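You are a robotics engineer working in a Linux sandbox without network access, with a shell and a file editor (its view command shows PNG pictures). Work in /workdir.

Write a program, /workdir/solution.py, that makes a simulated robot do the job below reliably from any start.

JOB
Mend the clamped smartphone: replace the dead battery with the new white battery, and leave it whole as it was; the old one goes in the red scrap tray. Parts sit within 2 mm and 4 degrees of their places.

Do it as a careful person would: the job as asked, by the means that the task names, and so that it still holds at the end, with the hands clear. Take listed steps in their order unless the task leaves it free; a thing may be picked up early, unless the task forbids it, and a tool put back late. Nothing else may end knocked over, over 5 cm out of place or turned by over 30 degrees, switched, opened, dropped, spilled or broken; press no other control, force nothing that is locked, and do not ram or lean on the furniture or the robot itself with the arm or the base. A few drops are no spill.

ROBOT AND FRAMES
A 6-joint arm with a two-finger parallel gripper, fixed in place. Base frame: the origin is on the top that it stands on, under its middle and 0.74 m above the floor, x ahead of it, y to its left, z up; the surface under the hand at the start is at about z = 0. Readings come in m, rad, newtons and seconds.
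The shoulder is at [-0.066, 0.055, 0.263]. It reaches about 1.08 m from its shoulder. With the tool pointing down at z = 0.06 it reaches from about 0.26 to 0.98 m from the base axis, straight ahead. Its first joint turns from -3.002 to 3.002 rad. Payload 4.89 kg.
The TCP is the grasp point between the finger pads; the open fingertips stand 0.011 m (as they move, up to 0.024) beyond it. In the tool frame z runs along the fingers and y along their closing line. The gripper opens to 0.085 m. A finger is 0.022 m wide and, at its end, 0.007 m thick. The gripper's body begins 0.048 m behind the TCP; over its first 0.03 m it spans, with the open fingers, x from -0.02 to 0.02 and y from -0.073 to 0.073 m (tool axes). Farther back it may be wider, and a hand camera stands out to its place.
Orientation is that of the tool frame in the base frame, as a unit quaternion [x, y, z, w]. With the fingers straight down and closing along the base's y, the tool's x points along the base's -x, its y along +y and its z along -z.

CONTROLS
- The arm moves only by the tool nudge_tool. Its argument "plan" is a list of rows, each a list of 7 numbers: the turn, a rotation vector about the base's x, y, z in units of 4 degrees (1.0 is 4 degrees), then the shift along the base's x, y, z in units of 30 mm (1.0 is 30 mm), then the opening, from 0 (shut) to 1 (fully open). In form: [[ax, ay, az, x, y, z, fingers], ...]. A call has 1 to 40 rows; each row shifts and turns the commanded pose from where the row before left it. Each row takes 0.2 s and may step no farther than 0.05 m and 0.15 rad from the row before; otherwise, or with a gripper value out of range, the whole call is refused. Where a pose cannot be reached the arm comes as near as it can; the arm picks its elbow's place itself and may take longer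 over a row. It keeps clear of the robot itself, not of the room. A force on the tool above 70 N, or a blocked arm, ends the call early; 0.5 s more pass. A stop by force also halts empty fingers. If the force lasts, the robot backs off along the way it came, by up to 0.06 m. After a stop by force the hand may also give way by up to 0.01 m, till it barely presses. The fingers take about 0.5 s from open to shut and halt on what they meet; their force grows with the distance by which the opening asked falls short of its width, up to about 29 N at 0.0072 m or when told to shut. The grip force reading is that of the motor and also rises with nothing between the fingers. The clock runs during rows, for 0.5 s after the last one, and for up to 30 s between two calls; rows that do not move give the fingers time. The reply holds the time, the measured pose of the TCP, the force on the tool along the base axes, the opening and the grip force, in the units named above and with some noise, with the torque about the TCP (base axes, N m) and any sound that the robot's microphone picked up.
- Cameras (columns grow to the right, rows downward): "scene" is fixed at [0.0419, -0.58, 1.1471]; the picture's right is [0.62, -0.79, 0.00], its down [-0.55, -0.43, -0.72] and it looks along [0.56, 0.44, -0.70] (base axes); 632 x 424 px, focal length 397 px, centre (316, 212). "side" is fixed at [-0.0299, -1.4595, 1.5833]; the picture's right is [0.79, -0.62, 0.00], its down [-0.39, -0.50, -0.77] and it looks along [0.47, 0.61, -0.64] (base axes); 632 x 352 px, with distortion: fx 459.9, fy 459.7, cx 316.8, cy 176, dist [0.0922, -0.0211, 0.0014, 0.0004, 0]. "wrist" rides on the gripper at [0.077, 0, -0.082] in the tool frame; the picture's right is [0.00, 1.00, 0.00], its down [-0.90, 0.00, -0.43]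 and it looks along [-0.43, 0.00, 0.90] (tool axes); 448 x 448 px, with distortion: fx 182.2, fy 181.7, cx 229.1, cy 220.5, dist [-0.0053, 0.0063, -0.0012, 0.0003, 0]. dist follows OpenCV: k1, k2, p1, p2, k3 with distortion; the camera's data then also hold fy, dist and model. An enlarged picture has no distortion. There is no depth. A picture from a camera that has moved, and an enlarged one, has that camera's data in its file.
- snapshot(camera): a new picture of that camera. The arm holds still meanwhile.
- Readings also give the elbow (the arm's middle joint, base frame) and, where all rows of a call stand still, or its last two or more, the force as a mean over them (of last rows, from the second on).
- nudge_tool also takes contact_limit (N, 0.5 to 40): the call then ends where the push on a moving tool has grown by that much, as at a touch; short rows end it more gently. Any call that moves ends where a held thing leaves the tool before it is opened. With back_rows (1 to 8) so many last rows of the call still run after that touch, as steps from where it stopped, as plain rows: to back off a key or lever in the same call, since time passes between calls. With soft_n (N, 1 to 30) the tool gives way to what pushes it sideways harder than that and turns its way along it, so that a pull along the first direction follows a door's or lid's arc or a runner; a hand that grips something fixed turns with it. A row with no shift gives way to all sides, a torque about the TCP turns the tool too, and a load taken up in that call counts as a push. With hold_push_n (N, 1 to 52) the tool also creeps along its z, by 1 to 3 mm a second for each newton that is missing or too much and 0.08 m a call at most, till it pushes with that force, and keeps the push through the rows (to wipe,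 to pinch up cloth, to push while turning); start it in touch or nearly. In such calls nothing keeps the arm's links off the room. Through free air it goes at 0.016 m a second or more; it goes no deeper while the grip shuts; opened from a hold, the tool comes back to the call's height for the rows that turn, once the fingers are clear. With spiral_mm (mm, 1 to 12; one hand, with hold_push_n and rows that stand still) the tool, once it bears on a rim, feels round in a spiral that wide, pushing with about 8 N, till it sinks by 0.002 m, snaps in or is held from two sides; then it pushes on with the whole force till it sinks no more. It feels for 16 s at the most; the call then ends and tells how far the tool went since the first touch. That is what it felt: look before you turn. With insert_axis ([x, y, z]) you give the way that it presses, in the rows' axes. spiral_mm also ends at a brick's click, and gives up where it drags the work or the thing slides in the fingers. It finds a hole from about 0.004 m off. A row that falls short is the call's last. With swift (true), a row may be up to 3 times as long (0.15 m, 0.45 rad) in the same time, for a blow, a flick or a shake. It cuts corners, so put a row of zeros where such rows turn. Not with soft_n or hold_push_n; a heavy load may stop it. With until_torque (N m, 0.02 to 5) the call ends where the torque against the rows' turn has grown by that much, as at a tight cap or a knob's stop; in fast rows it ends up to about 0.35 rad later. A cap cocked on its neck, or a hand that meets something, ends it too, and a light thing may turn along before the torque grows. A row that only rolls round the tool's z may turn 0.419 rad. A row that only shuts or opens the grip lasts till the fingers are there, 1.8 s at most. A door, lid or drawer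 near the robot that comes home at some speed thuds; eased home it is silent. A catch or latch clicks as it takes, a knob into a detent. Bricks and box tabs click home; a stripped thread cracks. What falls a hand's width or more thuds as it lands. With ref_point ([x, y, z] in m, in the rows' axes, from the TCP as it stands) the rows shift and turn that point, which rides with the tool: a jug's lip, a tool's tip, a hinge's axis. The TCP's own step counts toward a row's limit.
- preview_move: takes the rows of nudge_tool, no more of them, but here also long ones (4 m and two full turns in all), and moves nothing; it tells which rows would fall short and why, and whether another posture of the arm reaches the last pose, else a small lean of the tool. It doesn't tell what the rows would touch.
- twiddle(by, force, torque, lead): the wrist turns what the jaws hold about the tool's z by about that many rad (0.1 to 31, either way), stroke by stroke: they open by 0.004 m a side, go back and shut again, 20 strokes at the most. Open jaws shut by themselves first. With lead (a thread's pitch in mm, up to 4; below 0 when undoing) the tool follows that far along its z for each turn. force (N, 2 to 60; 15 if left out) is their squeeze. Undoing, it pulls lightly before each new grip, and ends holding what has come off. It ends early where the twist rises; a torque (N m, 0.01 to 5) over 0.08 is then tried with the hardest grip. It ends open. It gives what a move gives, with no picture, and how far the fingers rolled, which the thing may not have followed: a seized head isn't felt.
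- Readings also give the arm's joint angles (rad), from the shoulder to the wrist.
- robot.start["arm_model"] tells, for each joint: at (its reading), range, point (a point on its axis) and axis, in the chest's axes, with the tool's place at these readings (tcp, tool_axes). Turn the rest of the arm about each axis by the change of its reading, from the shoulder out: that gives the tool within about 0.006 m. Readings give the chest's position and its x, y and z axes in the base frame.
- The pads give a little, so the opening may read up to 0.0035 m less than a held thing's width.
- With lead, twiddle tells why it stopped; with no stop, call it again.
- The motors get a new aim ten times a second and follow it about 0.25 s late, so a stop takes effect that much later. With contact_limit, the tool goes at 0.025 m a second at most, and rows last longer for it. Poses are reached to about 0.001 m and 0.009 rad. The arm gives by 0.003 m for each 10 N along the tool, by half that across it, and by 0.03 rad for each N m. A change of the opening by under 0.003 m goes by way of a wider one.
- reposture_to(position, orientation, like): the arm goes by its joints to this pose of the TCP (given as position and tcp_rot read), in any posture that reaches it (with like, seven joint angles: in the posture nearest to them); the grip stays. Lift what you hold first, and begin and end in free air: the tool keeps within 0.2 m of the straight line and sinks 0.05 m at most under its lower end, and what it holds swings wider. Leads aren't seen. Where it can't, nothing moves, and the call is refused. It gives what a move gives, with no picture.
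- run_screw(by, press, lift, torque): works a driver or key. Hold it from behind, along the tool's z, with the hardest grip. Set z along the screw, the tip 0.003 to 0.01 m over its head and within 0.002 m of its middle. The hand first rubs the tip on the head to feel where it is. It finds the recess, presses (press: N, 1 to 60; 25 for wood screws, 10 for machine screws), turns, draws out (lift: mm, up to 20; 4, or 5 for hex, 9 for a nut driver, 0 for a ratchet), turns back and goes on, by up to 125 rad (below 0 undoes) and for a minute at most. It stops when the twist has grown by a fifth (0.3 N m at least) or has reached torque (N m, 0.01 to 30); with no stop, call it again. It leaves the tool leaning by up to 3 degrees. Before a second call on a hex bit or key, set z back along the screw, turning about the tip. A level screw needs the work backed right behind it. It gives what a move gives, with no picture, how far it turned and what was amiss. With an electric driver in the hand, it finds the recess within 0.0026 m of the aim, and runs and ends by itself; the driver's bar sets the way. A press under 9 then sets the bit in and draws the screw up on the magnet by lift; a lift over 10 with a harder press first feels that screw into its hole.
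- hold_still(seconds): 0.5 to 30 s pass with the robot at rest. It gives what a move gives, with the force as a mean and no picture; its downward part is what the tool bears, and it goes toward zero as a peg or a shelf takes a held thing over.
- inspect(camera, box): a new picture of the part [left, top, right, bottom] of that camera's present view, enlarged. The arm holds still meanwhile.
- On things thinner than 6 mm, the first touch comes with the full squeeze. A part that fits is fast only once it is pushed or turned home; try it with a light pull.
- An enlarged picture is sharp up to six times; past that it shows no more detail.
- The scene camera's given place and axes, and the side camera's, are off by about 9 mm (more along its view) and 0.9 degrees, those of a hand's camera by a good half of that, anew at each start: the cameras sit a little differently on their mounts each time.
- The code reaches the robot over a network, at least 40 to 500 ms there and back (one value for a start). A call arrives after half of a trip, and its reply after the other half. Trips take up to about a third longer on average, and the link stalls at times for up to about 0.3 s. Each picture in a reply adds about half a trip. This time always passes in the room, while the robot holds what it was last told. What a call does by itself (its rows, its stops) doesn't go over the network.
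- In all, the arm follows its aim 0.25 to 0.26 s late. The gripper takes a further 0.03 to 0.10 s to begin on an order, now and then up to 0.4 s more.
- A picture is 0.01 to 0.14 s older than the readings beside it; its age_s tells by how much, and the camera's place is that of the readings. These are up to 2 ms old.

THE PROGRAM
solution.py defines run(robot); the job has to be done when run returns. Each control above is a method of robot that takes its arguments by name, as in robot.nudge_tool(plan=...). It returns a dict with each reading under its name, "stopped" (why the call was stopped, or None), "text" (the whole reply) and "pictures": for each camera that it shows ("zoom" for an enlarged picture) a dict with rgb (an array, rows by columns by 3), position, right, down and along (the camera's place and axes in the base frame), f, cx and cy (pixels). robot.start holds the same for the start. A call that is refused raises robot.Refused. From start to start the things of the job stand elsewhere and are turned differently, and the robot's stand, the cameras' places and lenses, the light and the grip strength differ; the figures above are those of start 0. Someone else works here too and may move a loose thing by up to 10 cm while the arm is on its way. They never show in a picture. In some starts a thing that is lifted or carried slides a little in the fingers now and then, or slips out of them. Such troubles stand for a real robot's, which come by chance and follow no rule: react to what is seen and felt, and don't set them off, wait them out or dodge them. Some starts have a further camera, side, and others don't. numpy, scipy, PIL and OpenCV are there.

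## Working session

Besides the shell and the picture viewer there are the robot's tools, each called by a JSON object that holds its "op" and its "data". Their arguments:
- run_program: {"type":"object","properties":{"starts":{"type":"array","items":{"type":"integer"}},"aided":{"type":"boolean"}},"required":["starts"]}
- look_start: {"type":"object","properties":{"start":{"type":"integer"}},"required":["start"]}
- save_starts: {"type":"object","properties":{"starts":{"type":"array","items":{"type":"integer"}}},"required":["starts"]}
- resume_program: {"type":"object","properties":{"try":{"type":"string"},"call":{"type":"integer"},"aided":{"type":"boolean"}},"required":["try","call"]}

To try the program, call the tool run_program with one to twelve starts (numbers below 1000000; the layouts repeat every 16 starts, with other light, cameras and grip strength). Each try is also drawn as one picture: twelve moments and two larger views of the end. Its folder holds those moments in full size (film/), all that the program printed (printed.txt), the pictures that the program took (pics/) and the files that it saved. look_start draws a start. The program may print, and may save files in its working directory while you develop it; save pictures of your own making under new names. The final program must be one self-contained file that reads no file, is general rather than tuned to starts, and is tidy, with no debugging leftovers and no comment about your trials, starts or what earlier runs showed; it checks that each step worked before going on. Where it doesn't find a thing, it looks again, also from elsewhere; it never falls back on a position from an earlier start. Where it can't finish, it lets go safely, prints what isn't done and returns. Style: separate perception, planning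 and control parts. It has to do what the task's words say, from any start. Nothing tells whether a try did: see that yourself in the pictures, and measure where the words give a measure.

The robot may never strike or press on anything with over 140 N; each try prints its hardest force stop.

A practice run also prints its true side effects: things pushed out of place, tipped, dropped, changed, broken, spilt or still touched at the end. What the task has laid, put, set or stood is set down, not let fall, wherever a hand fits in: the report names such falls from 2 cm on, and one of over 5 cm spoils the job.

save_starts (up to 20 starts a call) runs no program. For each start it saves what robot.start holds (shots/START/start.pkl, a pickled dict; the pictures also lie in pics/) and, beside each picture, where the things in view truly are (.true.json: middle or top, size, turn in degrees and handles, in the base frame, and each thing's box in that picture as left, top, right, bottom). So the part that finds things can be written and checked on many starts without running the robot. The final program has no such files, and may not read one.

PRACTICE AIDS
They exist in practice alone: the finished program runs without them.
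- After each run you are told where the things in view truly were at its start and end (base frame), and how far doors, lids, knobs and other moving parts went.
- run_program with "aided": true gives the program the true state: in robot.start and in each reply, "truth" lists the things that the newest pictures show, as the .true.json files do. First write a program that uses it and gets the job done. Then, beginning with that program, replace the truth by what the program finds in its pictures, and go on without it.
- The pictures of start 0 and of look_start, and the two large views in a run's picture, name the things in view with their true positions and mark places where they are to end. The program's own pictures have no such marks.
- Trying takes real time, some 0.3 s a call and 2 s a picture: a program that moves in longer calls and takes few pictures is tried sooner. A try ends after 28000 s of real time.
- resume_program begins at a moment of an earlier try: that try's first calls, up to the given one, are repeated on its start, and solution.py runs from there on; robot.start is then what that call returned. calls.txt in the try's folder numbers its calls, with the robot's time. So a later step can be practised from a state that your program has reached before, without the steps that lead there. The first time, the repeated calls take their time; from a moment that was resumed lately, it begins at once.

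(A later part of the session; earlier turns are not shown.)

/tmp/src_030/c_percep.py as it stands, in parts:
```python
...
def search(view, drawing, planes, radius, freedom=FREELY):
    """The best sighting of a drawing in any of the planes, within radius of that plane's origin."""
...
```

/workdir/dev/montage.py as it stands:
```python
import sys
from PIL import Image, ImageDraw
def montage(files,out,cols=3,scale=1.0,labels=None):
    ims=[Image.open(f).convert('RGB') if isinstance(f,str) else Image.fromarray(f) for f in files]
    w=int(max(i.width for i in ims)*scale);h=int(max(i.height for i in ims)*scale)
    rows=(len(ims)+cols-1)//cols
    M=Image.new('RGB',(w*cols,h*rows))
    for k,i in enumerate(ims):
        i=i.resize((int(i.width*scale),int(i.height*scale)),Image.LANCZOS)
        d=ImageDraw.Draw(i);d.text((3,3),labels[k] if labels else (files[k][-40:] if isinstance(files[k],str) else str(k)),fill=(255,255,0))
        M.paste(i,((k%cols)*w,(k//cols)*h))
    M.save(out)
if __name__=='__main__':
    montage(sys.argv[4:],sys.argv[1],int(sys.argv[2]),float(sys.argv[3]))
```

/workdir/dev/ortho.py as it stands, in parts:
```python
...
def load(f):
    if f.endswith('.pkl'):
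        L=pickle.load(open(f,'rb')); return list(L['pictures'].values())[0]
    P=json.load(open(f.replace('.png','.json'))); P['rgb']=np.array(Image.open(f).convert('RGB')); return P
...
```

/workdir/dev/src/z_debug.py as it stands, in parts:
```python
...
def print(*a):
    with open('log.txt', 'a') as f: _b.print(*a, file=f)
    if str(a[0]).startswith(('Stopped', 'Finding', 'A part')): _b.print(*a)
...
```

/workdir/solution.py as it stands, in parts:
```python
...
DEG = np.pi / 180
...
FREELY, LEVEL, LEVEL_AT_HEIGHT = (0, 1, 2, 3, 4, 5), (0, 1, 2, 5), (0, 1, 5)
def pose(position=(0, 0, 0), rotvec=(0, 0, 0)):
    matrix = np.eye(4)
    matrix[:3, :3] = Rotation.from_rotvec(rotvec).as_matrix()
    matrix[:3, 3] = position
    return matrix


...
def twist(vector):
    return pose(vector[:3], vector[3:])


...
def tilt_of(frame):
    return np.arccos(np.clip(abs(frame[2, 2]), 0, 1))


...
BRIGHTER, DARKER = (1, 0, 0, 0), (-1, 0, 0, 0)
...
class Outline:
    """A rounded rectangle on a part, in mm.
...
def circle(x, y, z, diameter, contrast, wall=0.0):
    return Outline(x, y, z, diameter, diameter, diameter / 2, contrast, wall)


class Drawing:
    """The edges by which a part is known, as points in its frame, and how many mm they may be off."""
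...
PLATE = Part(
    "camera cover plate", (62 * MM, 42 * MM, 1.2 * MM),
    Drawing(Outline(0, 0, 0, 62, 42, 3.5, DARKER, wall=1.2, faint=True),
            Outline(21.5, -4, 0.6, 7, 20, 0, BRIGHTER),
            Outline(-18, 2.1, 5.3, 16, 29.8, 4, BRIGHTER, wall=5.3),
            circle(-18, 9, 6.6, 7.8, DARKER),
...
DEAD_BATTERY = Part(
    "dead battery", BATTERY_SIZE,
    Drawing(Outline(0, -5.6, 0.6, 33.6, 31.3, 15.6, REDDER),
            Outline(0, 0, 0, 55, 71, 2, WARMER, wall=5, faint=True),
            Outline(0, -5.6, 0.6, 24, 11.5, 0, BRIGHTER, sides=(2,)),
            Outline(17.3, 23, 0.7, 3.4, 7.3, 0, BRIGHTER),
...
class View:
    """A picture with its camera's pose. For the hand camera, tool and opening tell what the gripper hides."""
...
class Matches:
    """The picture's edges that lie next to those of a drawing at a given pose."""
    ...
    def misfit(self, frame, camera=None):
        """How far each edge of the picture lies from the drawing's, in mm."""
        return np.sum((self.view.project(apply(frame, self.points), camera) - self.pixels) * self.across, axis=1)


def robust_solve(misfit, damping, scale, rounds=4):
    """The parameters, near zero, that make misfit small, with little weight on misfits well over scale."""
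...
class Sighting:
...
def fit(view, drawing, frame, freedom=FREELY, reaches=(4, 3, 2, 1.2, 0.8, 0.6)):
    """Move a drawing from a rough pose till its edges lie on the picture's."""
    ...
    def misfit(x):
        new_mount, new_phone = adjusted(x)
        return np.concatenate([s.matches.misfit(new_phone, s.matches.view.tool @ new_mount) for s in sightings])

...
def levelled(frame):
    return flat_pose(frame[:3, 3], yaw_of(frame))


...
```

```bash
cd /workdir/runs; grep -m1 -B22 -A3 "a move was stopped" 048_start190/log.txt | grep -v search | cut -c1-150; echo; grep -m1 -B8 -A8 "did not close" 048_start165/log.txt | cut -c1-190; echo; sed -n '/^  pick camera cover plate t=[23]/,/does not go into/p' 048_start181/log.txt | grep -v -E "unreach|spots|held|search" | cut -c1-185
```

```text
    unreachable ['[255.13 -36.12 125.25] yaw -0.02 tilt [ ', '[ 110.4  -113.46  100.  ] yaw -0.00 tilt']
    unreachable ['[ 139.91 -108.08  100.  ] yaw -0.00 tilt']
    unreachable ['[173.68 -60.74 125.25] yaw -0.02 tilt [ ', '[ 139.91 -108.08  100.  ] yaw -0.00 tilt']
    unreachable ['[212.22 -50.01 125.25] yaw -0.02 tilt [ ', '[ 139.91 -108.08  100.  ] yaw -0.00 tilt']
    unreachable ['[270.02 -33.91 125.25] yaw -0.02 tilt [ ', '[ 139.91 -108.08  100.  ] yaw -0.00 tilt']
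    sight camera cover plate: v52 q 0.99 [  80.66 -149.      1.08] yaw 0.58 tilt [0.03 0.04] 
  pick camera cover plate t=317.4 call=266 cpu=18
    grip [-18.   2.   1.] 0 misses 1
    unreachable ['[ 132.95 -128.84   26.3 ] yaw 0.00 tilt ']
    unreachable ['[ 108.87 -212.45   26.3 ] yaw 0.00 tilt ']
    unreachable ['[ 180.84 -208.89   26.3 ] yaw 0.00 tilt ']
    unreachable ['[ 252.83 -212.91   26.3 ] yaw 0.00 tilt ']
    spots [array([131., -68.]), array([287.,  36.])]
    unreachable ['[  95.47 -143.8   100.  ] yaw 0.58 tilt ', '[  55.68 -147.9    23.18] yaw 0.58 tilt ']
    unreachable ['[  95.45 -142.87  100.  ] yaw 0.58 tilt ', '[  55.67 -147.08   23.17] yaw 0.58 tilt ']
    unreachable ['[  95.43 -141.94  100.  ] yaw 0.58 tilt ', '[  55.67 -146.26   23.19] yaw 0.58 tilt ']
    unreachable ['[  95.41 -141.02  100.  ] yaw 0.58 tilt ', '[  55.66 -145.44   23.5 ] yaw 0.58 tilt ']
    unreachable ['[  95.4 -140.1  100. ] yaw 0.58 tilt [-0', '[  55.65 -144.62   23.78] yaw 0.58 tilt ']
    unreachable ['[  95.37 -138.73  100.  ] yaw 0.58 tilt ', '[  55.64 -143.4    24.14] yaw 0.58 tilt ']
    unreachable ['[  95.34 -137.37  100.  ] yaw 0.58 tilt ', '[  55.63 -142.2    24.43] yaw 0.58 tilt ']
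    lean -14.0
      [330.1] [  62.93 -137.92   64.8 ] yaw 0.43 tilt [-0.16 14.1 ] F [-1.2 -0.5 -0.3] T [0.0, -0.02, -0.04] o 0.0304   SHORT
Trouble with the camera cover plate: a move was stopped (out of reach).
  recover  t=330.1 call=285 cpu=18
    fingers 35 -> 35.5 ff 0.1 F [-0.12 -0.25 -0.01] z 64.8
  locate camera cover plate t=333.9 call=287 cpu=18

    spots [array([ 292., -132.])]
    unreachable ['[ 27.31   7.38 100.  ] yaw 0.02 tilt [0.', '[ -6.   -14.78  42.92] yaw 0.02 tilt [0.']
    unreachable ['[ 27.27   8.12 100.  ] yaw 0.02 tilt [-0', '[ -5.99 -14.1   42.9 ] yaw 0.02 tilt [-0']
    lean -4.0
    sight dead battery: v23 q 0.99 [ -0.11 -10.91  30.28] yaw 0.03 tilt [ 0.15 -0.38] 
    feel short 0.2 lateral [-0.31  0.44] F [ 0.07 -0.07  0.18]
    fingers 53 -> 55.1 ff 4.4 F [-0.24  0.32  3.93] z 48.0
    fingers 46 -> 49.3 ff 7.8 F [-0.57  2.88 10.46] z 51.4
Trouble with the dead battery: the fingers did not close on it.
  recover  t=151.3 call=141 cpu=6
    fingers 54 -> 54.7 ff 0.1 F [0.09 0.05 1.04] z 51.4
  locate scrap tray t=155.0 call=143 cpu=6
    sight scrap tray: v24 q 1.00 [306.35   4.16  23.5 ] yaw -178.41 tilt [0. 0.] 
  locate dead battery t=158.9 call=147 cpu=6
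    sight dead battery: v25 q 0.98 [ -0.13 -10.81  30.09] yaw -0.02 tilt [ 0.3  -0.55] 
  pick dead battery t=162.0 call=150 cpu=6
    grip [ 0.   -0.09 -4.  ] 0 misses 1

  pick camera cover plate t=239.0 call=219 cpu=11
    grip [-18.   2.   1.] 0 misses 0
    sight camera cover plate: v40 q 1.00 [ 205.34 -113.29    1.42] yaw -0.13 tilt [-0.15  0.12] 
    feel short -0.1 lateral [0.72 0.79] F [-0.27 -0.06  0.03]
    fingers 13 -> 14.5 ff 6.0 F [-0.38 -0.04 -0.01] z 26.3
    fingers 6 -> 14.5 ff 33.5 F [-0.23 -0.09  0.14] z 26.3
    sight camera cover plate: v41 q 0.96 [ 204.87 -113.15   43.62] yaw -0.04 tilt [-0.14  0.07] 
  seat  t=260.5 call=239 cpu=12
    sight camera cover plate: v42 q 1.00 [-0.87 47.17 43.95] yaw -0.04 tilt [ 0.14 -0.13] 
    sight camera cover plate: v43 q 1.00 [-0.29 48.16 35.29] yaw -0.84 tilt [-0.82 -0.28] 
      [279.5] [-17.29  48.61  56.4 ] yaw 0.69 tilt [1.14 0.47] F [ 0.7 -0.2  1.2] T [-0.02, -0.01, 0.01] o 0.0145  stopped in row 5: the force on the tool changed by as much a 
    feel short 3.8 lateral [0.62 0.22] F [ 0.7 -0.2  1.2]
    sight camera cover plate: v44 q 1.00 [-0.14 47.21 31.42] yaw 0.24 tilt [0.32 0.26] 
    fingers 25 -> 24.8 ff 0.0 F [ 0.18 -0.06  0.05] z 56.4
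  press camera cover plate t=284.3 call=258 cpu=12
    sight camera cover plate: v45 q 0.98 [-0.15 48.47 31.59] yaw 0.82 tilt [-0.53 -0.17] 
      [290.9] [ 4.11 46.75 54.6 ] yaw 0.24 tilt [-0.11 -0.23] F [-0.2 -0.1  0.5] T [-0.01, -0.02, 0.0] o 0.0032 ['snap'] stopped in row 17: the force on the tool changed by as much  
    feel short 5.1 lateral [ 1.25 -0.11] F [-0.2 -0.1  0.5]
  locate camera cover plate t=291.8 call=263 cpu=12
      [293.0] [ 4.12 45.95 99.  ] yaw 0.24 tilt [-0.23 -0.12] F [-1.2 -0.1  0.4] T [-0.01, -0.01, -0.03] o 0.0851 ['pop']  
    sight camera cover plate: v46 q 0.91 [-1.4  47.82 30.86] yaw 0.20 tilt [ 0.87 -0.9 ] 
  pick camera cover plate t=294.6 call=267 cpu=12
    grip [-18.   2.   1.] 0 misses 0
    sight camera cover plate: v47 q 0.99 [-1.67 47.59 30.98] yaw 0.21 tilt [0.41 0.47] 
    feel short 0.4 lateral [-0.78  0.81] F [ 0.02  0.08 -0.25]
      [316.1] [-19.19  50.2   56.9 ] yaw 0.24 tilt [-0.34 -0.12] F [-0.12 -2.67  1.65] T [-0.03, -0.01, 0.01] o 0.0149 ['snap']  
    fingers 13 -> 14.9 ff 8.2 F [-0.12 -2.67  1.65] z 56.9
    fingers 6 -> 14.9 ff 34.0 F [-0.39 -3.02  2.62] z 56.9
      [319.2] [-21.09  48.8   69.1 ] yaw 0.24 tilt [-0.34 -0.12] F [ 0.09 -0.23 -0.17] T [-0.02, -0.02, 0.03] o 0.0149 ['pop']  
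    sight camera cover plate: v48 q 1.00 [-3.32 46.74 42.48] yaw 0.11 tilt [-0.12  0.18] 
  seat  t=319.2 call=294 cpu=13
    sight camera cover plate: v49 q 1.00 [ 0.39 48.15 42.84] yaw -0.38 tilt [ 0.37 -0.19] 
    sight camera cover plate: v50 q 1.00 [ 0.74 48.02 34.69] yaw 0.05 tilt [0.06 0.39] 
      [330.9] [-17.69  49.91  57.9 ] yaw 0.24 tilt [-0.8  -0.35] F [-0.2  1.3  0.1] T [0.0, -0.01, 0.01] o 0.0149  stopped in row 6: the force on the tool changed by as much a 
    feel short 4.0 lateral [ 0.08 -0.1 ] F [-0.2  1.3  0.1]
    sight camera cover plate: v51 q 1.00 [ 0.27 47.98 31.48] yaw -0.97 tilt [-1.9   0.05] 
    fingers 25 -> 24.6 ff 0.0 F [-0.01  0.02  0.14] z 57.9
  press camera cover plate t=335.7 call=309 cpu=13
    sight camera cover plate: v52 q 0.99 [-0.1  48.15 32.01] yaw 0.19 tilt [-0.02 -0.1 ] 
      [341.9] [ 4.31 47.65 54.7 ] yaw -0.34 tilt [ 0.23 -0.12] F [-0.4 -0.4  2.1] T [-0.09, -0.05, -0.02] o 0.0031 ['snap'] stopped in row 15: the force on the tool changed by as much  
    feel short 5.2 lateral [ 0.35 -0.31] F [-0.4 -0.4  2.1]
  locate camera cover plate t=343.8 call=314 cpu=13
    sight camera cover plate: v53 q 0.94 [-0.46 48.42 30.38] yaw -0.46 tilt [-1.39 -2.83] 
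Done: fit the camera cover plate.
  locate back cover t=346.4 call=318 cpu=13
    sight back cover: v54 q 0.92 [441.95   1.04   6.9 ] yaw 0.01 tilt [-0.08  0.12] 
  pick back cover t=350.4 call=321 cpu=13
    grip [ 0.  -8.   3.5] 0 misses 0
    lean -2.0
    sight back cover: v55 q 0.94 [441.96   1.03   6.75] yaw -0.01 tilt [-0.13  0.14] 
    feel short 0.1 lateral [-1.33  1.44] F [ 0.22 -0.19 -0.09]
    fingers 29 -> 30.8 ff 4.5 F [0.02 0.22 0.48] z 33.7
    fingers 22 -> 30.8 ff 33.2 F [0.03 0.09 0.32] z 33.8
    sight back cover: v56 q 0.94 [440.7    1.2   48.52] yaw -0.17 tilt [-0.13  0.14] 
  seat  t=379.0 call=347 cpu=14
    sight back cover: v58 q 0.87 [-1.94 -0.76 48.4 ] yaw -0.16 tilt [0.21 4.29] 
    sight back cover: v59 q 0.90 [ 0.24  0.28 39.92] yaw -0.08 tilt [-0.  -0.1] 
      [391.1] [ 1.23 -7.85 63.2 ] yaw 0.58 tilt [ 0.47 -2.52] F [0.4 0.1 0.1] T [0.03, 0.02, -0.03] o 0.0308  stopped in row 7: the force on the tool changed by as much a 
    feel short 6.9 lateral [ 0.26 -0.81] F [0.4 0.1 0.1]
    sight back cover: v61 q 0.82 [ 0.71 -0.92 36.04] yaw 0.25 tilt [0.31 0.08] 
    sight back cover: v63 q 0.79 [ 0.4  -0.53 39.56] yaw 0.29 tilt [0.33 0.09] 
    sight back cover: v64 q 0.90 [ 0.03  0.19 39.87] yaw -0.08 tilt [ 0.08 -0.05] 
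      [408.0] [ 1.13 -7.16 62.6 ] yaw 0.24 tilt [ 0.24 -2.63] F [-0.3 -0.3  0.4] T [0.04, 0.03, 0.0] o 0.0308  stopped in row 6: the force on the tool changed by as much a 
    feel short 6.3 lateral [-0.45 -0.75] F [-0.3 -0.3  0.4]
    sight back cover: v66 q 0.83 [ 0.68  0.21 35.3 ] yaw -0.07 tilt [ 0.13 -0.03] 
    sight back cover: v67 q 0.90 [ 0.03  0.74 39.6 ] yaw -0.09 tilt [-0.02 -0.05] 
    sight back cover: v68 q 0.91 [ 0.04  0.76 39.59] yaw -0.09 tilt [-0.01 -0.04] 
      [417.3] [ 0.93 -6.76 62.4 ] yaw 0.24 tilt [ 0.24 -2.63] F [-0.9 -0.2  0.1] T [0.03, -0.02, 0.0] o 0.0308  stopped in row 6: the force on the tool changed by as much a 
    feel short 6.1 lateral [-0.82 -0.5 ] F [-0.9 -0.2  0.1]
    sight back cover: v69 q 0.93 [ 0.5   0.6  35.09] yaw -0.04 tilt [0.08 0.  ] 
    sight back cover: v70 q 0.87 [ 1.23 -0.12 39.57] yaw -0.08 tilt [ 0.02 -0.01] 
    sight back cover: v71 q 0.86 [ 1.22 -0.11 39.57] yaw -0.08 tilt [ 0.03 -0.01] 
      [430.8] [ 1.93 -7.35 64.3 ] yaw 0.58 tilt [-0.21 -2.64] F [-0.1  0.7  0.5] T [0.04, 0.03, -0.01] o 0.0308  stopped in row 5: the force on the tool changed by as much a 
    feel short 8.0 lateral [-0.35 -0.71] F [-0.1  0.7  0.5]
    sight back cover: v73 q 0.81 [ 1.66 -0.13 36.96] yaw 0.29 tilt [-0.32  0.26] 
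    sight back cover: v74 q 0.92 [ 2.18  0.73 39.34] yaw 0.31 tilt [-0.34  0.29] 
    sight back cover: v75 q 0.88 [ 1.3  -0.27 40.22] yaw 0.26 tilt [-0.35  0.32] 
    feel short 6.3 lateral [-0.8  -1.46] F [ 0.02  0.18 -0.16]
    sight back cover: v76 q 0.90 [ 0.66  0.51 35.4 ] yaw -0.14 tilt [ 0.06 -0.09] 
    sight back cover: v77 q 0.89 [ 0.7   0.38 40.17] yaw -0.24 tilt [-0.   -0.06] 
    sight back cover: v78 q 0.90 [ 0.7   0.38 40.17] yaw -0.24 tilt [-0.01 -0.06] 
    feel short 6.3 lateral [-0.67 -0.95] F [-0.1   1.76  0.63]
    sight back cover: v79 q 0.91 [ 0.82  1.19 35.32] yaw 0.16 tilt [0.14 0.39] 
    sight back cover: v80 q 0.91 [ 1.21  1.62 38.89] yaw -0.25 tilt [0.09 0.37] 
    sight back cover: v81 q 0.93 [ 0.71  1.18 39.71] yaw -0.27 tilt [0.05 0.37] 
    feel short 7.5 lateral [-0.99 -1.61] F [0.4  1.36 0.33]
    sight back cover: v83 q 0.85 [ 1.49 -0.59 36.75] yaw -0.14 tilt [ 0.18 -0.16] 
    sight back cover: v85 q 0.80 [ 1.76 -0.25 40.14] yaw -0.21 tilt [ 0.1  -0.13] 
Trouble with the back cover: it does not go into its seat.
```

```bash
cd /workdir/runs; python3 - <<'E'
import glob,re,numpy as np
for part in ('new battery','camera cover plate','back cover'):
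    R=[];tries=[]
    for f in sorted(glob.glob('0[34][0-9]*/log.txt')):
        L=open(f).read().split('\n')
        for i,l in enumerate(L):
            if l.startswith('Done: fit the '+part):
                m=re.search(r'q ([\d.]+) \[([^\]]*)\] yaw (\S+) tilt \[([^\]]*)\]',L[i-1])
                R.append([float(m[1]),*map(float,m[2].split()),float(m[3]),np.hypot(*map(float,m[4].split()))])
                j=max(k for k in range(i) if L[k].startswith('  seat')); e=next((k for k in range(j,i) if L[k].startswith('  press')),i)
                tries.append(sum('feel short' in x for x in L[j:e]))
    R=np.array(R); print(part,len(R),'mean',R.mean(0).round(2),'sd',R.std(0).round(2),'top tilts',np.sort(R[:,5])[-6:].round(1),'max yaw',abs(R[:,4]).max(),'tries',np.bincount(tries))
E
cd /workdir; python3 dev/sv.py 48_181 53 46
```

```text
new battery 71 mean [ 9.400e-01 -2.000e-02 -1.061e+01  2.936e+01 -7.000e-02  5.800e-01] sd [0.04 0.11 0.14 0.34 0.18 0.3 ] top tilts [1.  1.  1.1 1.1 1.2 1.3] max yaw 0.56 tries [ 0 66  5]
camera cover plate 69 mean [ 9.400e-01 -1.400e-01  4.827e+01  3.062e+01  3.000e-02  2.150e+00] sd [0.03 0.14 0.17 0.26 0.52 0.47] top tilts [2.8 2.8 3.2 3.2 3.3 3.4] max yaw 1.26 tries [ 0 69]
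back cover 69 mean [ 9.300e-01 -2.000e-02 -1.000e-02  3.196e+01 -1.000e-02  1.300e-01] sd [0.02 0.1  0.14 0.15 0.1  0.07] top tilts [0.2 0.3 0.3 0.3 0.3 0.4] max yaw 0.27 tries [ 0 57  9  3]
```

View /tmp/m.png

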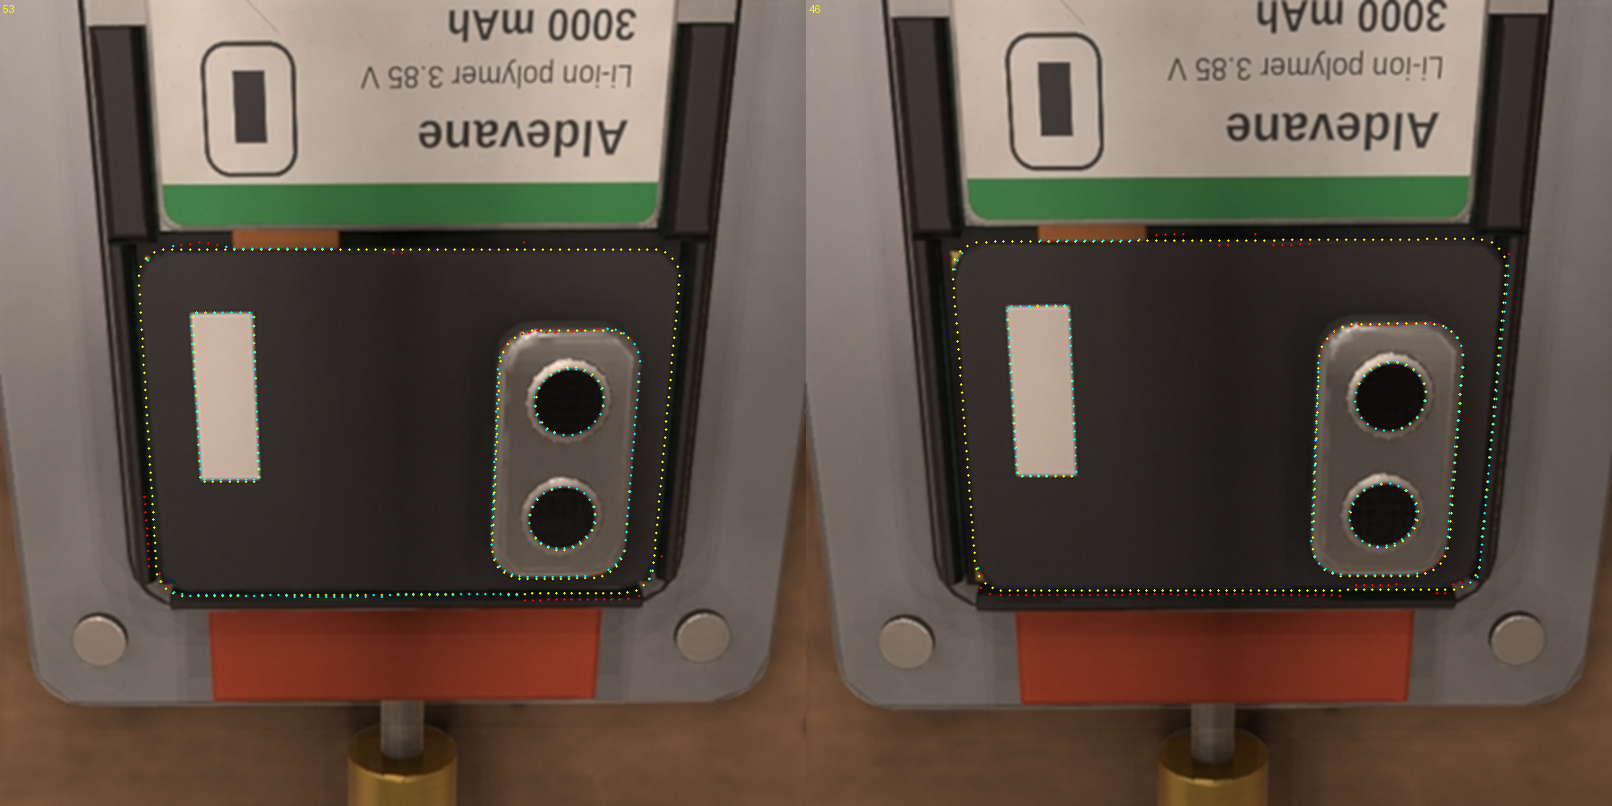

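```bash
cd /workdir/dev; cat refit.py; cat > /tmp/t.py <<'E'
import glob,re,pickle,runpy,numpy as np,copy
G=runpy.run_path('/workdir/solution.py'); globals().update({k:v for k,v in G.items() if k!='print' and not k.startswith('__')})
bold=Drawing(Outline(21.5, -4, 0.6, 7, 20, 0, BRIGHTER),Outline(-18, 2.1, 5.3, 16, 29.8, 4, BRIGHTER, wall=5.3),circle(-18, 9, 6.6, 7.8, DARKER),circle(-18, -5, 6.6, 7.8, DARKER), spacing=1.0)
R=[]
for f in sorted(glob.glob('/workdir/runs/04[0-9]*/log.txt')):
    L=open(f).read().split('\n')
    for i,l in enumerate(L):
        if l.startswith('Done: fit the camera'):
            d=pickle.load(open(f[:-7]+'v%03d.pkl'%int(re.search(r' v(\d+) ',L[i-1])[1]),'rb'))
            v=View(d,d['camera'],d['tool'],d['opening']); p=d['tag'][1]
            a=fit(v,bold,p); b=fit(v,bold,levelled(p)); c=fit(v,PLATE.drawing,levelled(p),LEVEL)
            R.append([tilt_of(p)/DEG,tilt_of(a.pose)/DEG,tilt_of(b.pose)/DEG,a.pose[2,3]*1000,c.quality,c.pose[2,3]*1000])
R=np.array(R); print(R.mean(0),R.std(0),R.max(0),R.min(0))
E
python3 /tmp/t.py
```

```text
import sys; sys.path.insert(0,'/workdir/dev')
from sv import *
import os
for run in sys.argv[1:]:
    for f in sorted(glob.glob(rundir(run)+'/v*.pkl')):
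        n=int(f[-7:-4]); v,tag=getv(run,n)
        if tag[0] not in PARTS or len(tag)>2: continue
        p=PARTS[tag[0]]
        s=fit(v,p.drawing,tag[1],LEVEL if p is TRAY else FREELY)
        d=inv(tag[1])@s.pose
        print(run,n,p.name[:12].ljust(12),f'q {s.quality:.2f} exp {s.matches.expected:.0f}',desc(d))
[ 2.12  0.3   0.29 30.5   0.96 30.71] [0.45 0.18 0.18 0.12 0.03 0.26] [ 3.28  0.92  0.9  30.75  0.99 31.35] [ 1.    0.07  0.07 30.04  0.87 30.09]
```

```bash
cd /workdir/dev; cat > /tmp/t.py <<'E'
import glob,re,pickle,runpy,numpy as np,collections
G=runpy.run_path('/workdir/solution.py'); globals().update({k:v for k,v in G.items() if k!='print' and not k.startswith('__')})
def fitw(view, drawing, frame, w, reaches=(4,3,2,1.2,0.8,0.6)):
    for reach in reaches:
        m=Matches(view,drawing,frame,reach)
        if len(m.points)<20: return frame
        ww=np.where(m.bold,1,w)
        frame=frame@twist(robust_solve(lambda x: ww*m.misfit(frame@twist(x)),reach*np.array([40,40,120,15,15,3.]),max(.25*reach,.4*m.tolerance),rounds=3))
    return frame
R=collections.defaultdict(list)
for f in sorted(glob.glob('/workdir/runs/04[578]*/log.txt'))[::2]:
    L=open(f).read().split('\n')
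    if any(l.startswith('Trouble') and 'slipped' in l for l in L) or 'start190' in f: continue
    for i,l in enumerate(L):
        m=re.match(r'    sight (camera cover plate|dead battery): v(\d+)',l)
        if not m: continue
        d=pickle.load(open(f[:-7]+'v%03d.pkl'%int(m[2]),'rb')); v=View(d,d['camera'],d['tool'],d['opening']); p=d['tag'][1]
        part=PLATE if m[1][0]=='c' else DEAD_BATTERY
        key=(m[1][:4],'held' if 'held' in L[i+1] else ('seat' if p[2,3]>.02 else 'bench')+('-far' if v.tool[2,3]>.09 else '-near'))
        p0=p@pose((.0005,-.0005,.001),(.01,-.01,0))
        R[key].append([tilt_of(fitw(v,part.drawing,p0,w))/DEG for w in (1,.4,.2,0)])
for k,r in sorted(R.items()): r=np.array(r); print(k,len(r),'mean',r.mean(0),'max',r.max(0))
E
python3 /tmp/t.py
```

```text
('came', 'bench-far') 39 mean [0.2  0.41 1.18 2.83] max [0.58 1.12 2.98 5.02]
('came', 'bench-near') 18 mean [0.16 0.21 0.34 0.45] max [0.41 0.47 0.68 0.84]
('came', 'held') 104 mean [0.38 0.32 0.33 0.36] max [1.34 1.13 0.95 0.92]
('came', 'seat-far') 34 mean [2.21 1.66 0.88 0.32] max [3.3  2.94 2.11 0.93]
('came', 'seat-near') 34 mean [0.63 0.25 0.18 0.21] max [1.69 0.59 0.37 0.4 ]
('dead', 'bench-far') 34 mean [1.06 0.5  0.49 0.72] max [2.36 0.94 0.85 0.95]
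('dead', 'held') 34 mean [0.51 0.51 0.43 0.49] max [1.   1.04 1.05 1.05]
('dead', 'seat-far') 17 mean [0.7  0.65 0.34 0.69] max [0.92 0.93 0.57 0.88]
('dead', 'seat-near') 17 mean [0.47 0.4  0.17 0.28] max [0.62 0.57 0.3  0.46]
```

```bash
cd /workdir/dev; ls; cat build.sh tr.sh; wc -l src/*; cat src/a_head.py src/b_parts.py
```

```text
ba.pkl
ba.py
ba2.py
ba3.pkl
ba3.py
base.py
brief.sh
build.sh
e1.py
e10.py
e11.py
e2.py
e3.py
e4.py
e5.py
e6.py
e7.py
e8.py
e9.py
kin.py
m1.png
m2.png
montage.py
ortho.py
ov.py
refit.py
src
sv.py
t1.py
t2.py
t3.py
tp.py
tr.sh
v.png
vis.py
#!/bin/bash
# usage: build.sh [extra files in src...]
cd /workdir/dev/src
cat a_head.py b_parts.py c_percep.py d_plan.py e_control.py f_job.py "$@" > /workdir/solution.py
python3 -c "import ast;ast.parse(open('/workdir/solution.py').read())" && wc -l /workdir/solution.py
#!/bin/bash
# tr.sh RUN : troubles of each try, compact
for f in /workdir/runs/$(printf %03d $1)_start*/; do echo "== $(basename $f) $(grep -c '^Done' $f/log.txt) done"; grep -E "^Trouble|^Stopped|^Finding|come loose|grip .* -?(90|180|270) |passed its limit" $f/log.txt | sed 's/Trouble with the //' | cut -c1-110 | uniq -c; grep -E "Traceback|Error" $f/printed.txt; done
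  103 src/a_head.py
  146 src/b_parts.py
  252 src/c_percep.py
  182 src/d_plan.py
  157 src/e_control.py
  383 src/f_job.py
   29 src/x1.py
   17 src/x2.py
   19 src/x3.py
    9 src/x4.py
   57 src/z_debug.py
 1354 total
"""Replace the dead battery of a clamped smartphone.

The program finds the phone, calibrates the hand camera on it, takes off the back cover and the camera
cover plate, puts the dead battery in the scrap tray, and fits the new battery, the plate and the cover.

Poses are 4 x 4 matrices. Lengths are in metres, except in the drawings of the parts, which are in mm.
A part's frame lies at the middle of its top face, with y toward the phone's camera end and z up.
"""
import re
from contextlib import suppress
from dataclasses import dataclass, replace
from functools import partial
from itertools import islice

import cv2
import numpy as np
from numpy.linalg import inv, norm
from scipy.spatial.transform import Rotation

MM = 0.001
DEG = np.pi / 180


class Unfinished(Exception):
    """The job cannot go on."""


class Retry(Exception):
    """This attempt at a step failed; the step begins again with a new look."""


# ---------------------------------------------------------------------------------------------------------------
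# Geometry
# ---------------------------------------------------------------------------------------------------------------

# Which of a pose's shifts (0 to 2) and turns (3 to 5) a fit may change.
FREELY, LEVEL, LEVEL_AT_HEIGHT = (0, 1, 2, 3, 4, 5), (0, 1, 2, 5), (0, 1, 5)


def pose(position=(0, 0, 0), rotvec=(0, 0, 0)):
    matrix = np.eye(4)
    matrix[:3, :3] = Rotation.from_rotvec(rotvec).as_matrix()
    matrix[:3, 3] = position
    return matrix


def flat_pose(position, yaw):
    return pose(position, (0, 0, yaw))


def twist(vector):
    return pose(vector[:3], vector[3:])


def apply(frame, points):
    return np.asarray(points, float) @ frame[:3, :3].T + frame[:3, 3]


def rotvec_of(frame):
    return Rotation.from_matrix(frame[:3, :3]).as_rotvec()


def yaw_of(frame):
    return np.arctan2(frame[1, 0] - frame[0, 1], frame[0, 0] + frame[1, 1])


def tilt_of(frame):
    return np.arccos(np.clip(abs(frame[2, 2]), 0, 1))


def wrap(angle):
    return (angle + np.pi) % (2 * np.pi) - np.pi


def at_height(frame, z):
    moved = frame.copy()
    moved[2, 3] = z
    return moved


def raised(frame, rise):
    return at_height(frame, frame[2, 3] + rise)


def outward(frame, distance):
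    """A pose moved away from the robot's axis."""
    return pose((*frame[:2, 3] * distance / norm(frame[:2, 3]), 0)) @ frame


def difference(start, end):
    """The shift and the turn, in the base's axes, that lead from one pose to another."""
    return end[:3, 3] - start[:3, 3], rotvec_of(end @ inv(start))


def square(middle, half_side):
    return middle + [(x, y, 0) for x in (-half_side, half_side) for y in (-half_side, half_side)]


def gap(a, b):
    """Distance and angle between two poses."""
    return tuple(map(norm, difference(a, b)))


# ---------------------------------------------------------------------------------------------------------------
# The parts
# ---------------------------------------------------------------------------------------------------------------

# Contrasts are weights for the shades of a colour: brightness, greenness, redness and warmth.
BRIGHTER, DARKER = (1, 0, 0, 0), (-1, 0, 0, 0)
GREENER, LESS_GREEN = (0, 1, 0, 0), (0, -1, 0, 0)
REDDER, WARMER = (0, 0, 1, 0), (0, 0, 0, 1)


@dataclass(frozen=True)
class Outline:
    """A rounded rectangle on a part, in mm.

    contrast tells how its inside differs from its outside, and wall how far the part drops around it.
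    A faint outline shows only against some backgrounds, so it can refine and confirm a pose but not find one.
    """
    x: float
    y: float
    z: float
    width: float
    length: float
    radius: float
    contrast: tuple
    wall: float = 0.0
    sides: tuple = (0, 1, 2, 3)
    faint: bool = False

    def trace(self, spacing):
        """Points and outward normals along the chosen sides (0: +x, 1: +y, 2: -x, 3: -y)."""
        straight = (self.width / 2 - self.radius, self.length / 2 - self.radius)
        for side in self.sides:
            normal = np.array([np.cos(side * np.pi / 2), np.sin(side * np.pi / 2)])
            along = np.array([-normal[1], normal[0]])
            out, half = straight[side % 2], straight[1 - side % 2]
            middle = np.array([self.x, self.y]) + normal * out
            count = int(2 * half / spacing)
            for offset in (np.arange(count) - (count - 1) / 2) * spacing:
                yield middle + normal * self.radius + along * offset, normal
            count = round(np.pi / 2 * self.radius / spacing)
            for k in range(count):
                angle = (k + 0.5) / count * np.pi / 2
                outward = normal * np.cos(angle) + along * np.sin(angle)
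                yield middle + along * half + outward * self.radius, outward


def circle(x, y, z, diameter, contrast, wall=0.0):
    return Outline(x, y, z, diameter, diameter, diameter / 2, contrast, wall)


class Drawing:
    """The edges by which a part is known, as points in its frame, and how many mm they may be off."""

    def __init__(self, *outlines, spacing=1.5, slack=0.3):
        rows = np.array([[*point, outline.z, *normal, 0, outline.wall, *outline.contrast, outline.faint]
                         for outline in outlines for point, normal in outline.trace(spacing)])
        self.points, self.normals = rows[:, :3] * MM, rows[:, 3:6]
        self.wall, self.contrast, self.bold = rows[:, 6] * MM, rows[:, 7:11], rows[:, 11] == 0
        self.radius = norm(self.points[:, :2], axis=1).max()
        self.slack = slack


@dataclass(frozen=True)
class Grip:
    """Where the fingertips belong on a part, how wide it is there, and how far the hand is turned from crosswise."""
    point: tuple
    width: float
    turn: float = 0.0


def crosswise(x, y, z, width):
    return Grip((x * MM, y * MM, z * MM), width * MM)


def lengthwise(x, y, z, width):
    return Grip((x * MM, y * MM, z * MM), width * MM, -90 * DEG)


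@dataclass(frozen=True, eq=False)
class Part:
    """The first of a part's grips is the usual one, and push_point is where the fingertips press it home.

    seat is the part's place in the phone's frame, and lead_in the height above it at which the part clears the rim.
    """
    name: str
    size: tuple
    drawing: Drawing
    freedom: tuple = FREELY
    grips: tuple = ()
    push_point: tuple = None
    seat: tuple = None
    lead_in: float = None


BATTERY_SIZE = (56 * MM, 72 * MM, 5 * MM)
BATTERY_GRIPS = (crosswise(0, 0, -4, 56), crosswise(0, 0, -4, 56), lengthwise(-3, 0, -4, 72),
                 crosswise(0, 15, -4, 56), lengthwise(10, 0, -4, 72), crosswise(0, -15, -4, 56),
                 lengthwise(-15, 0, -4, 72), crosswise(0, 25, -4, 56), crosswise(0, -25, -4, 56))
BATTERY_SEAT = (0, -10.9 * MM, -2 * MM)
BATTERY_RINGS = (-19.4, -9.85, -0.3, 9.2, 18.7)

COVER = Part(
    "back cover", (72 * MM, 148 * MM, 7 * MM),
    Drawing(Outline(0, 0, 0, 72, 148, 7, GREENER, wall=7),
            circle(0, -8, 14.9, 31.8, LESS_GREEN, wall=15),
            Outline(-18, 50, 0.3, 18.2, 32.4, 1, LESS_GREEN)),
    grips=(crosswise(0, -8, 3.5, 32),) * 2 + (lengthwise(0, -8, 3.5, 32),), push_point=(0, -8 * MM, 15 * MM),
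    seat=(0, 0, 0), lead_in=8 * MM)

PLATE = Part(
    "camera cover plate", (62 * MM, 42 * MM, 1.2 * MM),
    Drawing(Outline(0, 0, 0, 62, 42, 3.5, DARKER, wall=1.2, faint=True),
            Outline(21.5, -4, 0.6, 7, 20, 0, BRIGHTER),
            Outline(-18, 2.1, 5.3, 16, 29.8, 4, BRIGHTER, wall=5.3),
            circle(-18, 9, 6.6, 7.8, DARKER),
            circle(-18, -5, 6.6, 7.8, DARKER), spacing=1.0),
    grips=(crosswise(-18, 2, 1, 16),) * 2 + (lengthwise(-18, 2, 1, 30),), push_point=(4 * MM, 0, 0),
    seat=(0, 48 * MM, -1.6 * MM), lead_in=4 * MM)

NEW_BATTERY = Part(
    "new battery", BATTERY_SIZE,
    Drawing(Outline(0, 0, 0, 56, 72, 2, BRIGHTER, wall=5),
            Outline(0, 33.2, 0.5, 54, 4.4, 0, GREENER, sides=(3,)),
            Outline(0, -5.8, 0.6, 33.7, 11.6, 0, GREENER),
            Outline(17.3, 23, 0.7, 3.4, 7.3, 0, DARKER),
            *(circle(x, -19, 0.7, 6.2, DARKER) for x in BATTERY_RINGS)),
    grips=BATTERY_GRIPS, push_point=(0, 0, 0), seat=BATTERY_SEAT, lead_in=7.5 * MM)

DEAD_BATTERY = Part(
    "dead battery", BATTERY_SIZE,
    Drawing(Outline(0, -5.6, 0.6, 33.6, 31.3, 15.6, REDDER),
            Outline(0, 0, 0, 55, 71, 2, WARMER, wall=5, faint=True),
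            Outline(0, -5.6, 0.6, 24, 11.5, 0, BRIGHTER, sides=(2,)),
            Outline(17.3, 23, 0.7, 3.4, 7.3, 0, BRIGHTER),
            *(circle(x, -19, 0.7, 6.2, BRIGHTER) for x in (BATTERY_RINGS[0], BATTERY_RINGS[-1])), spacing=1.0),
    grips=BATTERY_GRIPS, seat=BATTERY_SEAT)

TRAY = Part(
    "scrap tray", (125 * MM, 140 * MM, 23.5 * MM),
    Drawing(Outline(0, 0, 0, 125, 140, 12, REDDER, wall=20), spacing=3, slack=1.0), LEVEL_AT_HEIGHT)

# The mended phone's parts in the order in which they go in, and the height of its back over the bench.
STACK = (NEW_BATTERY, PLATE, COVER)
PHONE_TOP = 32 * MM
```

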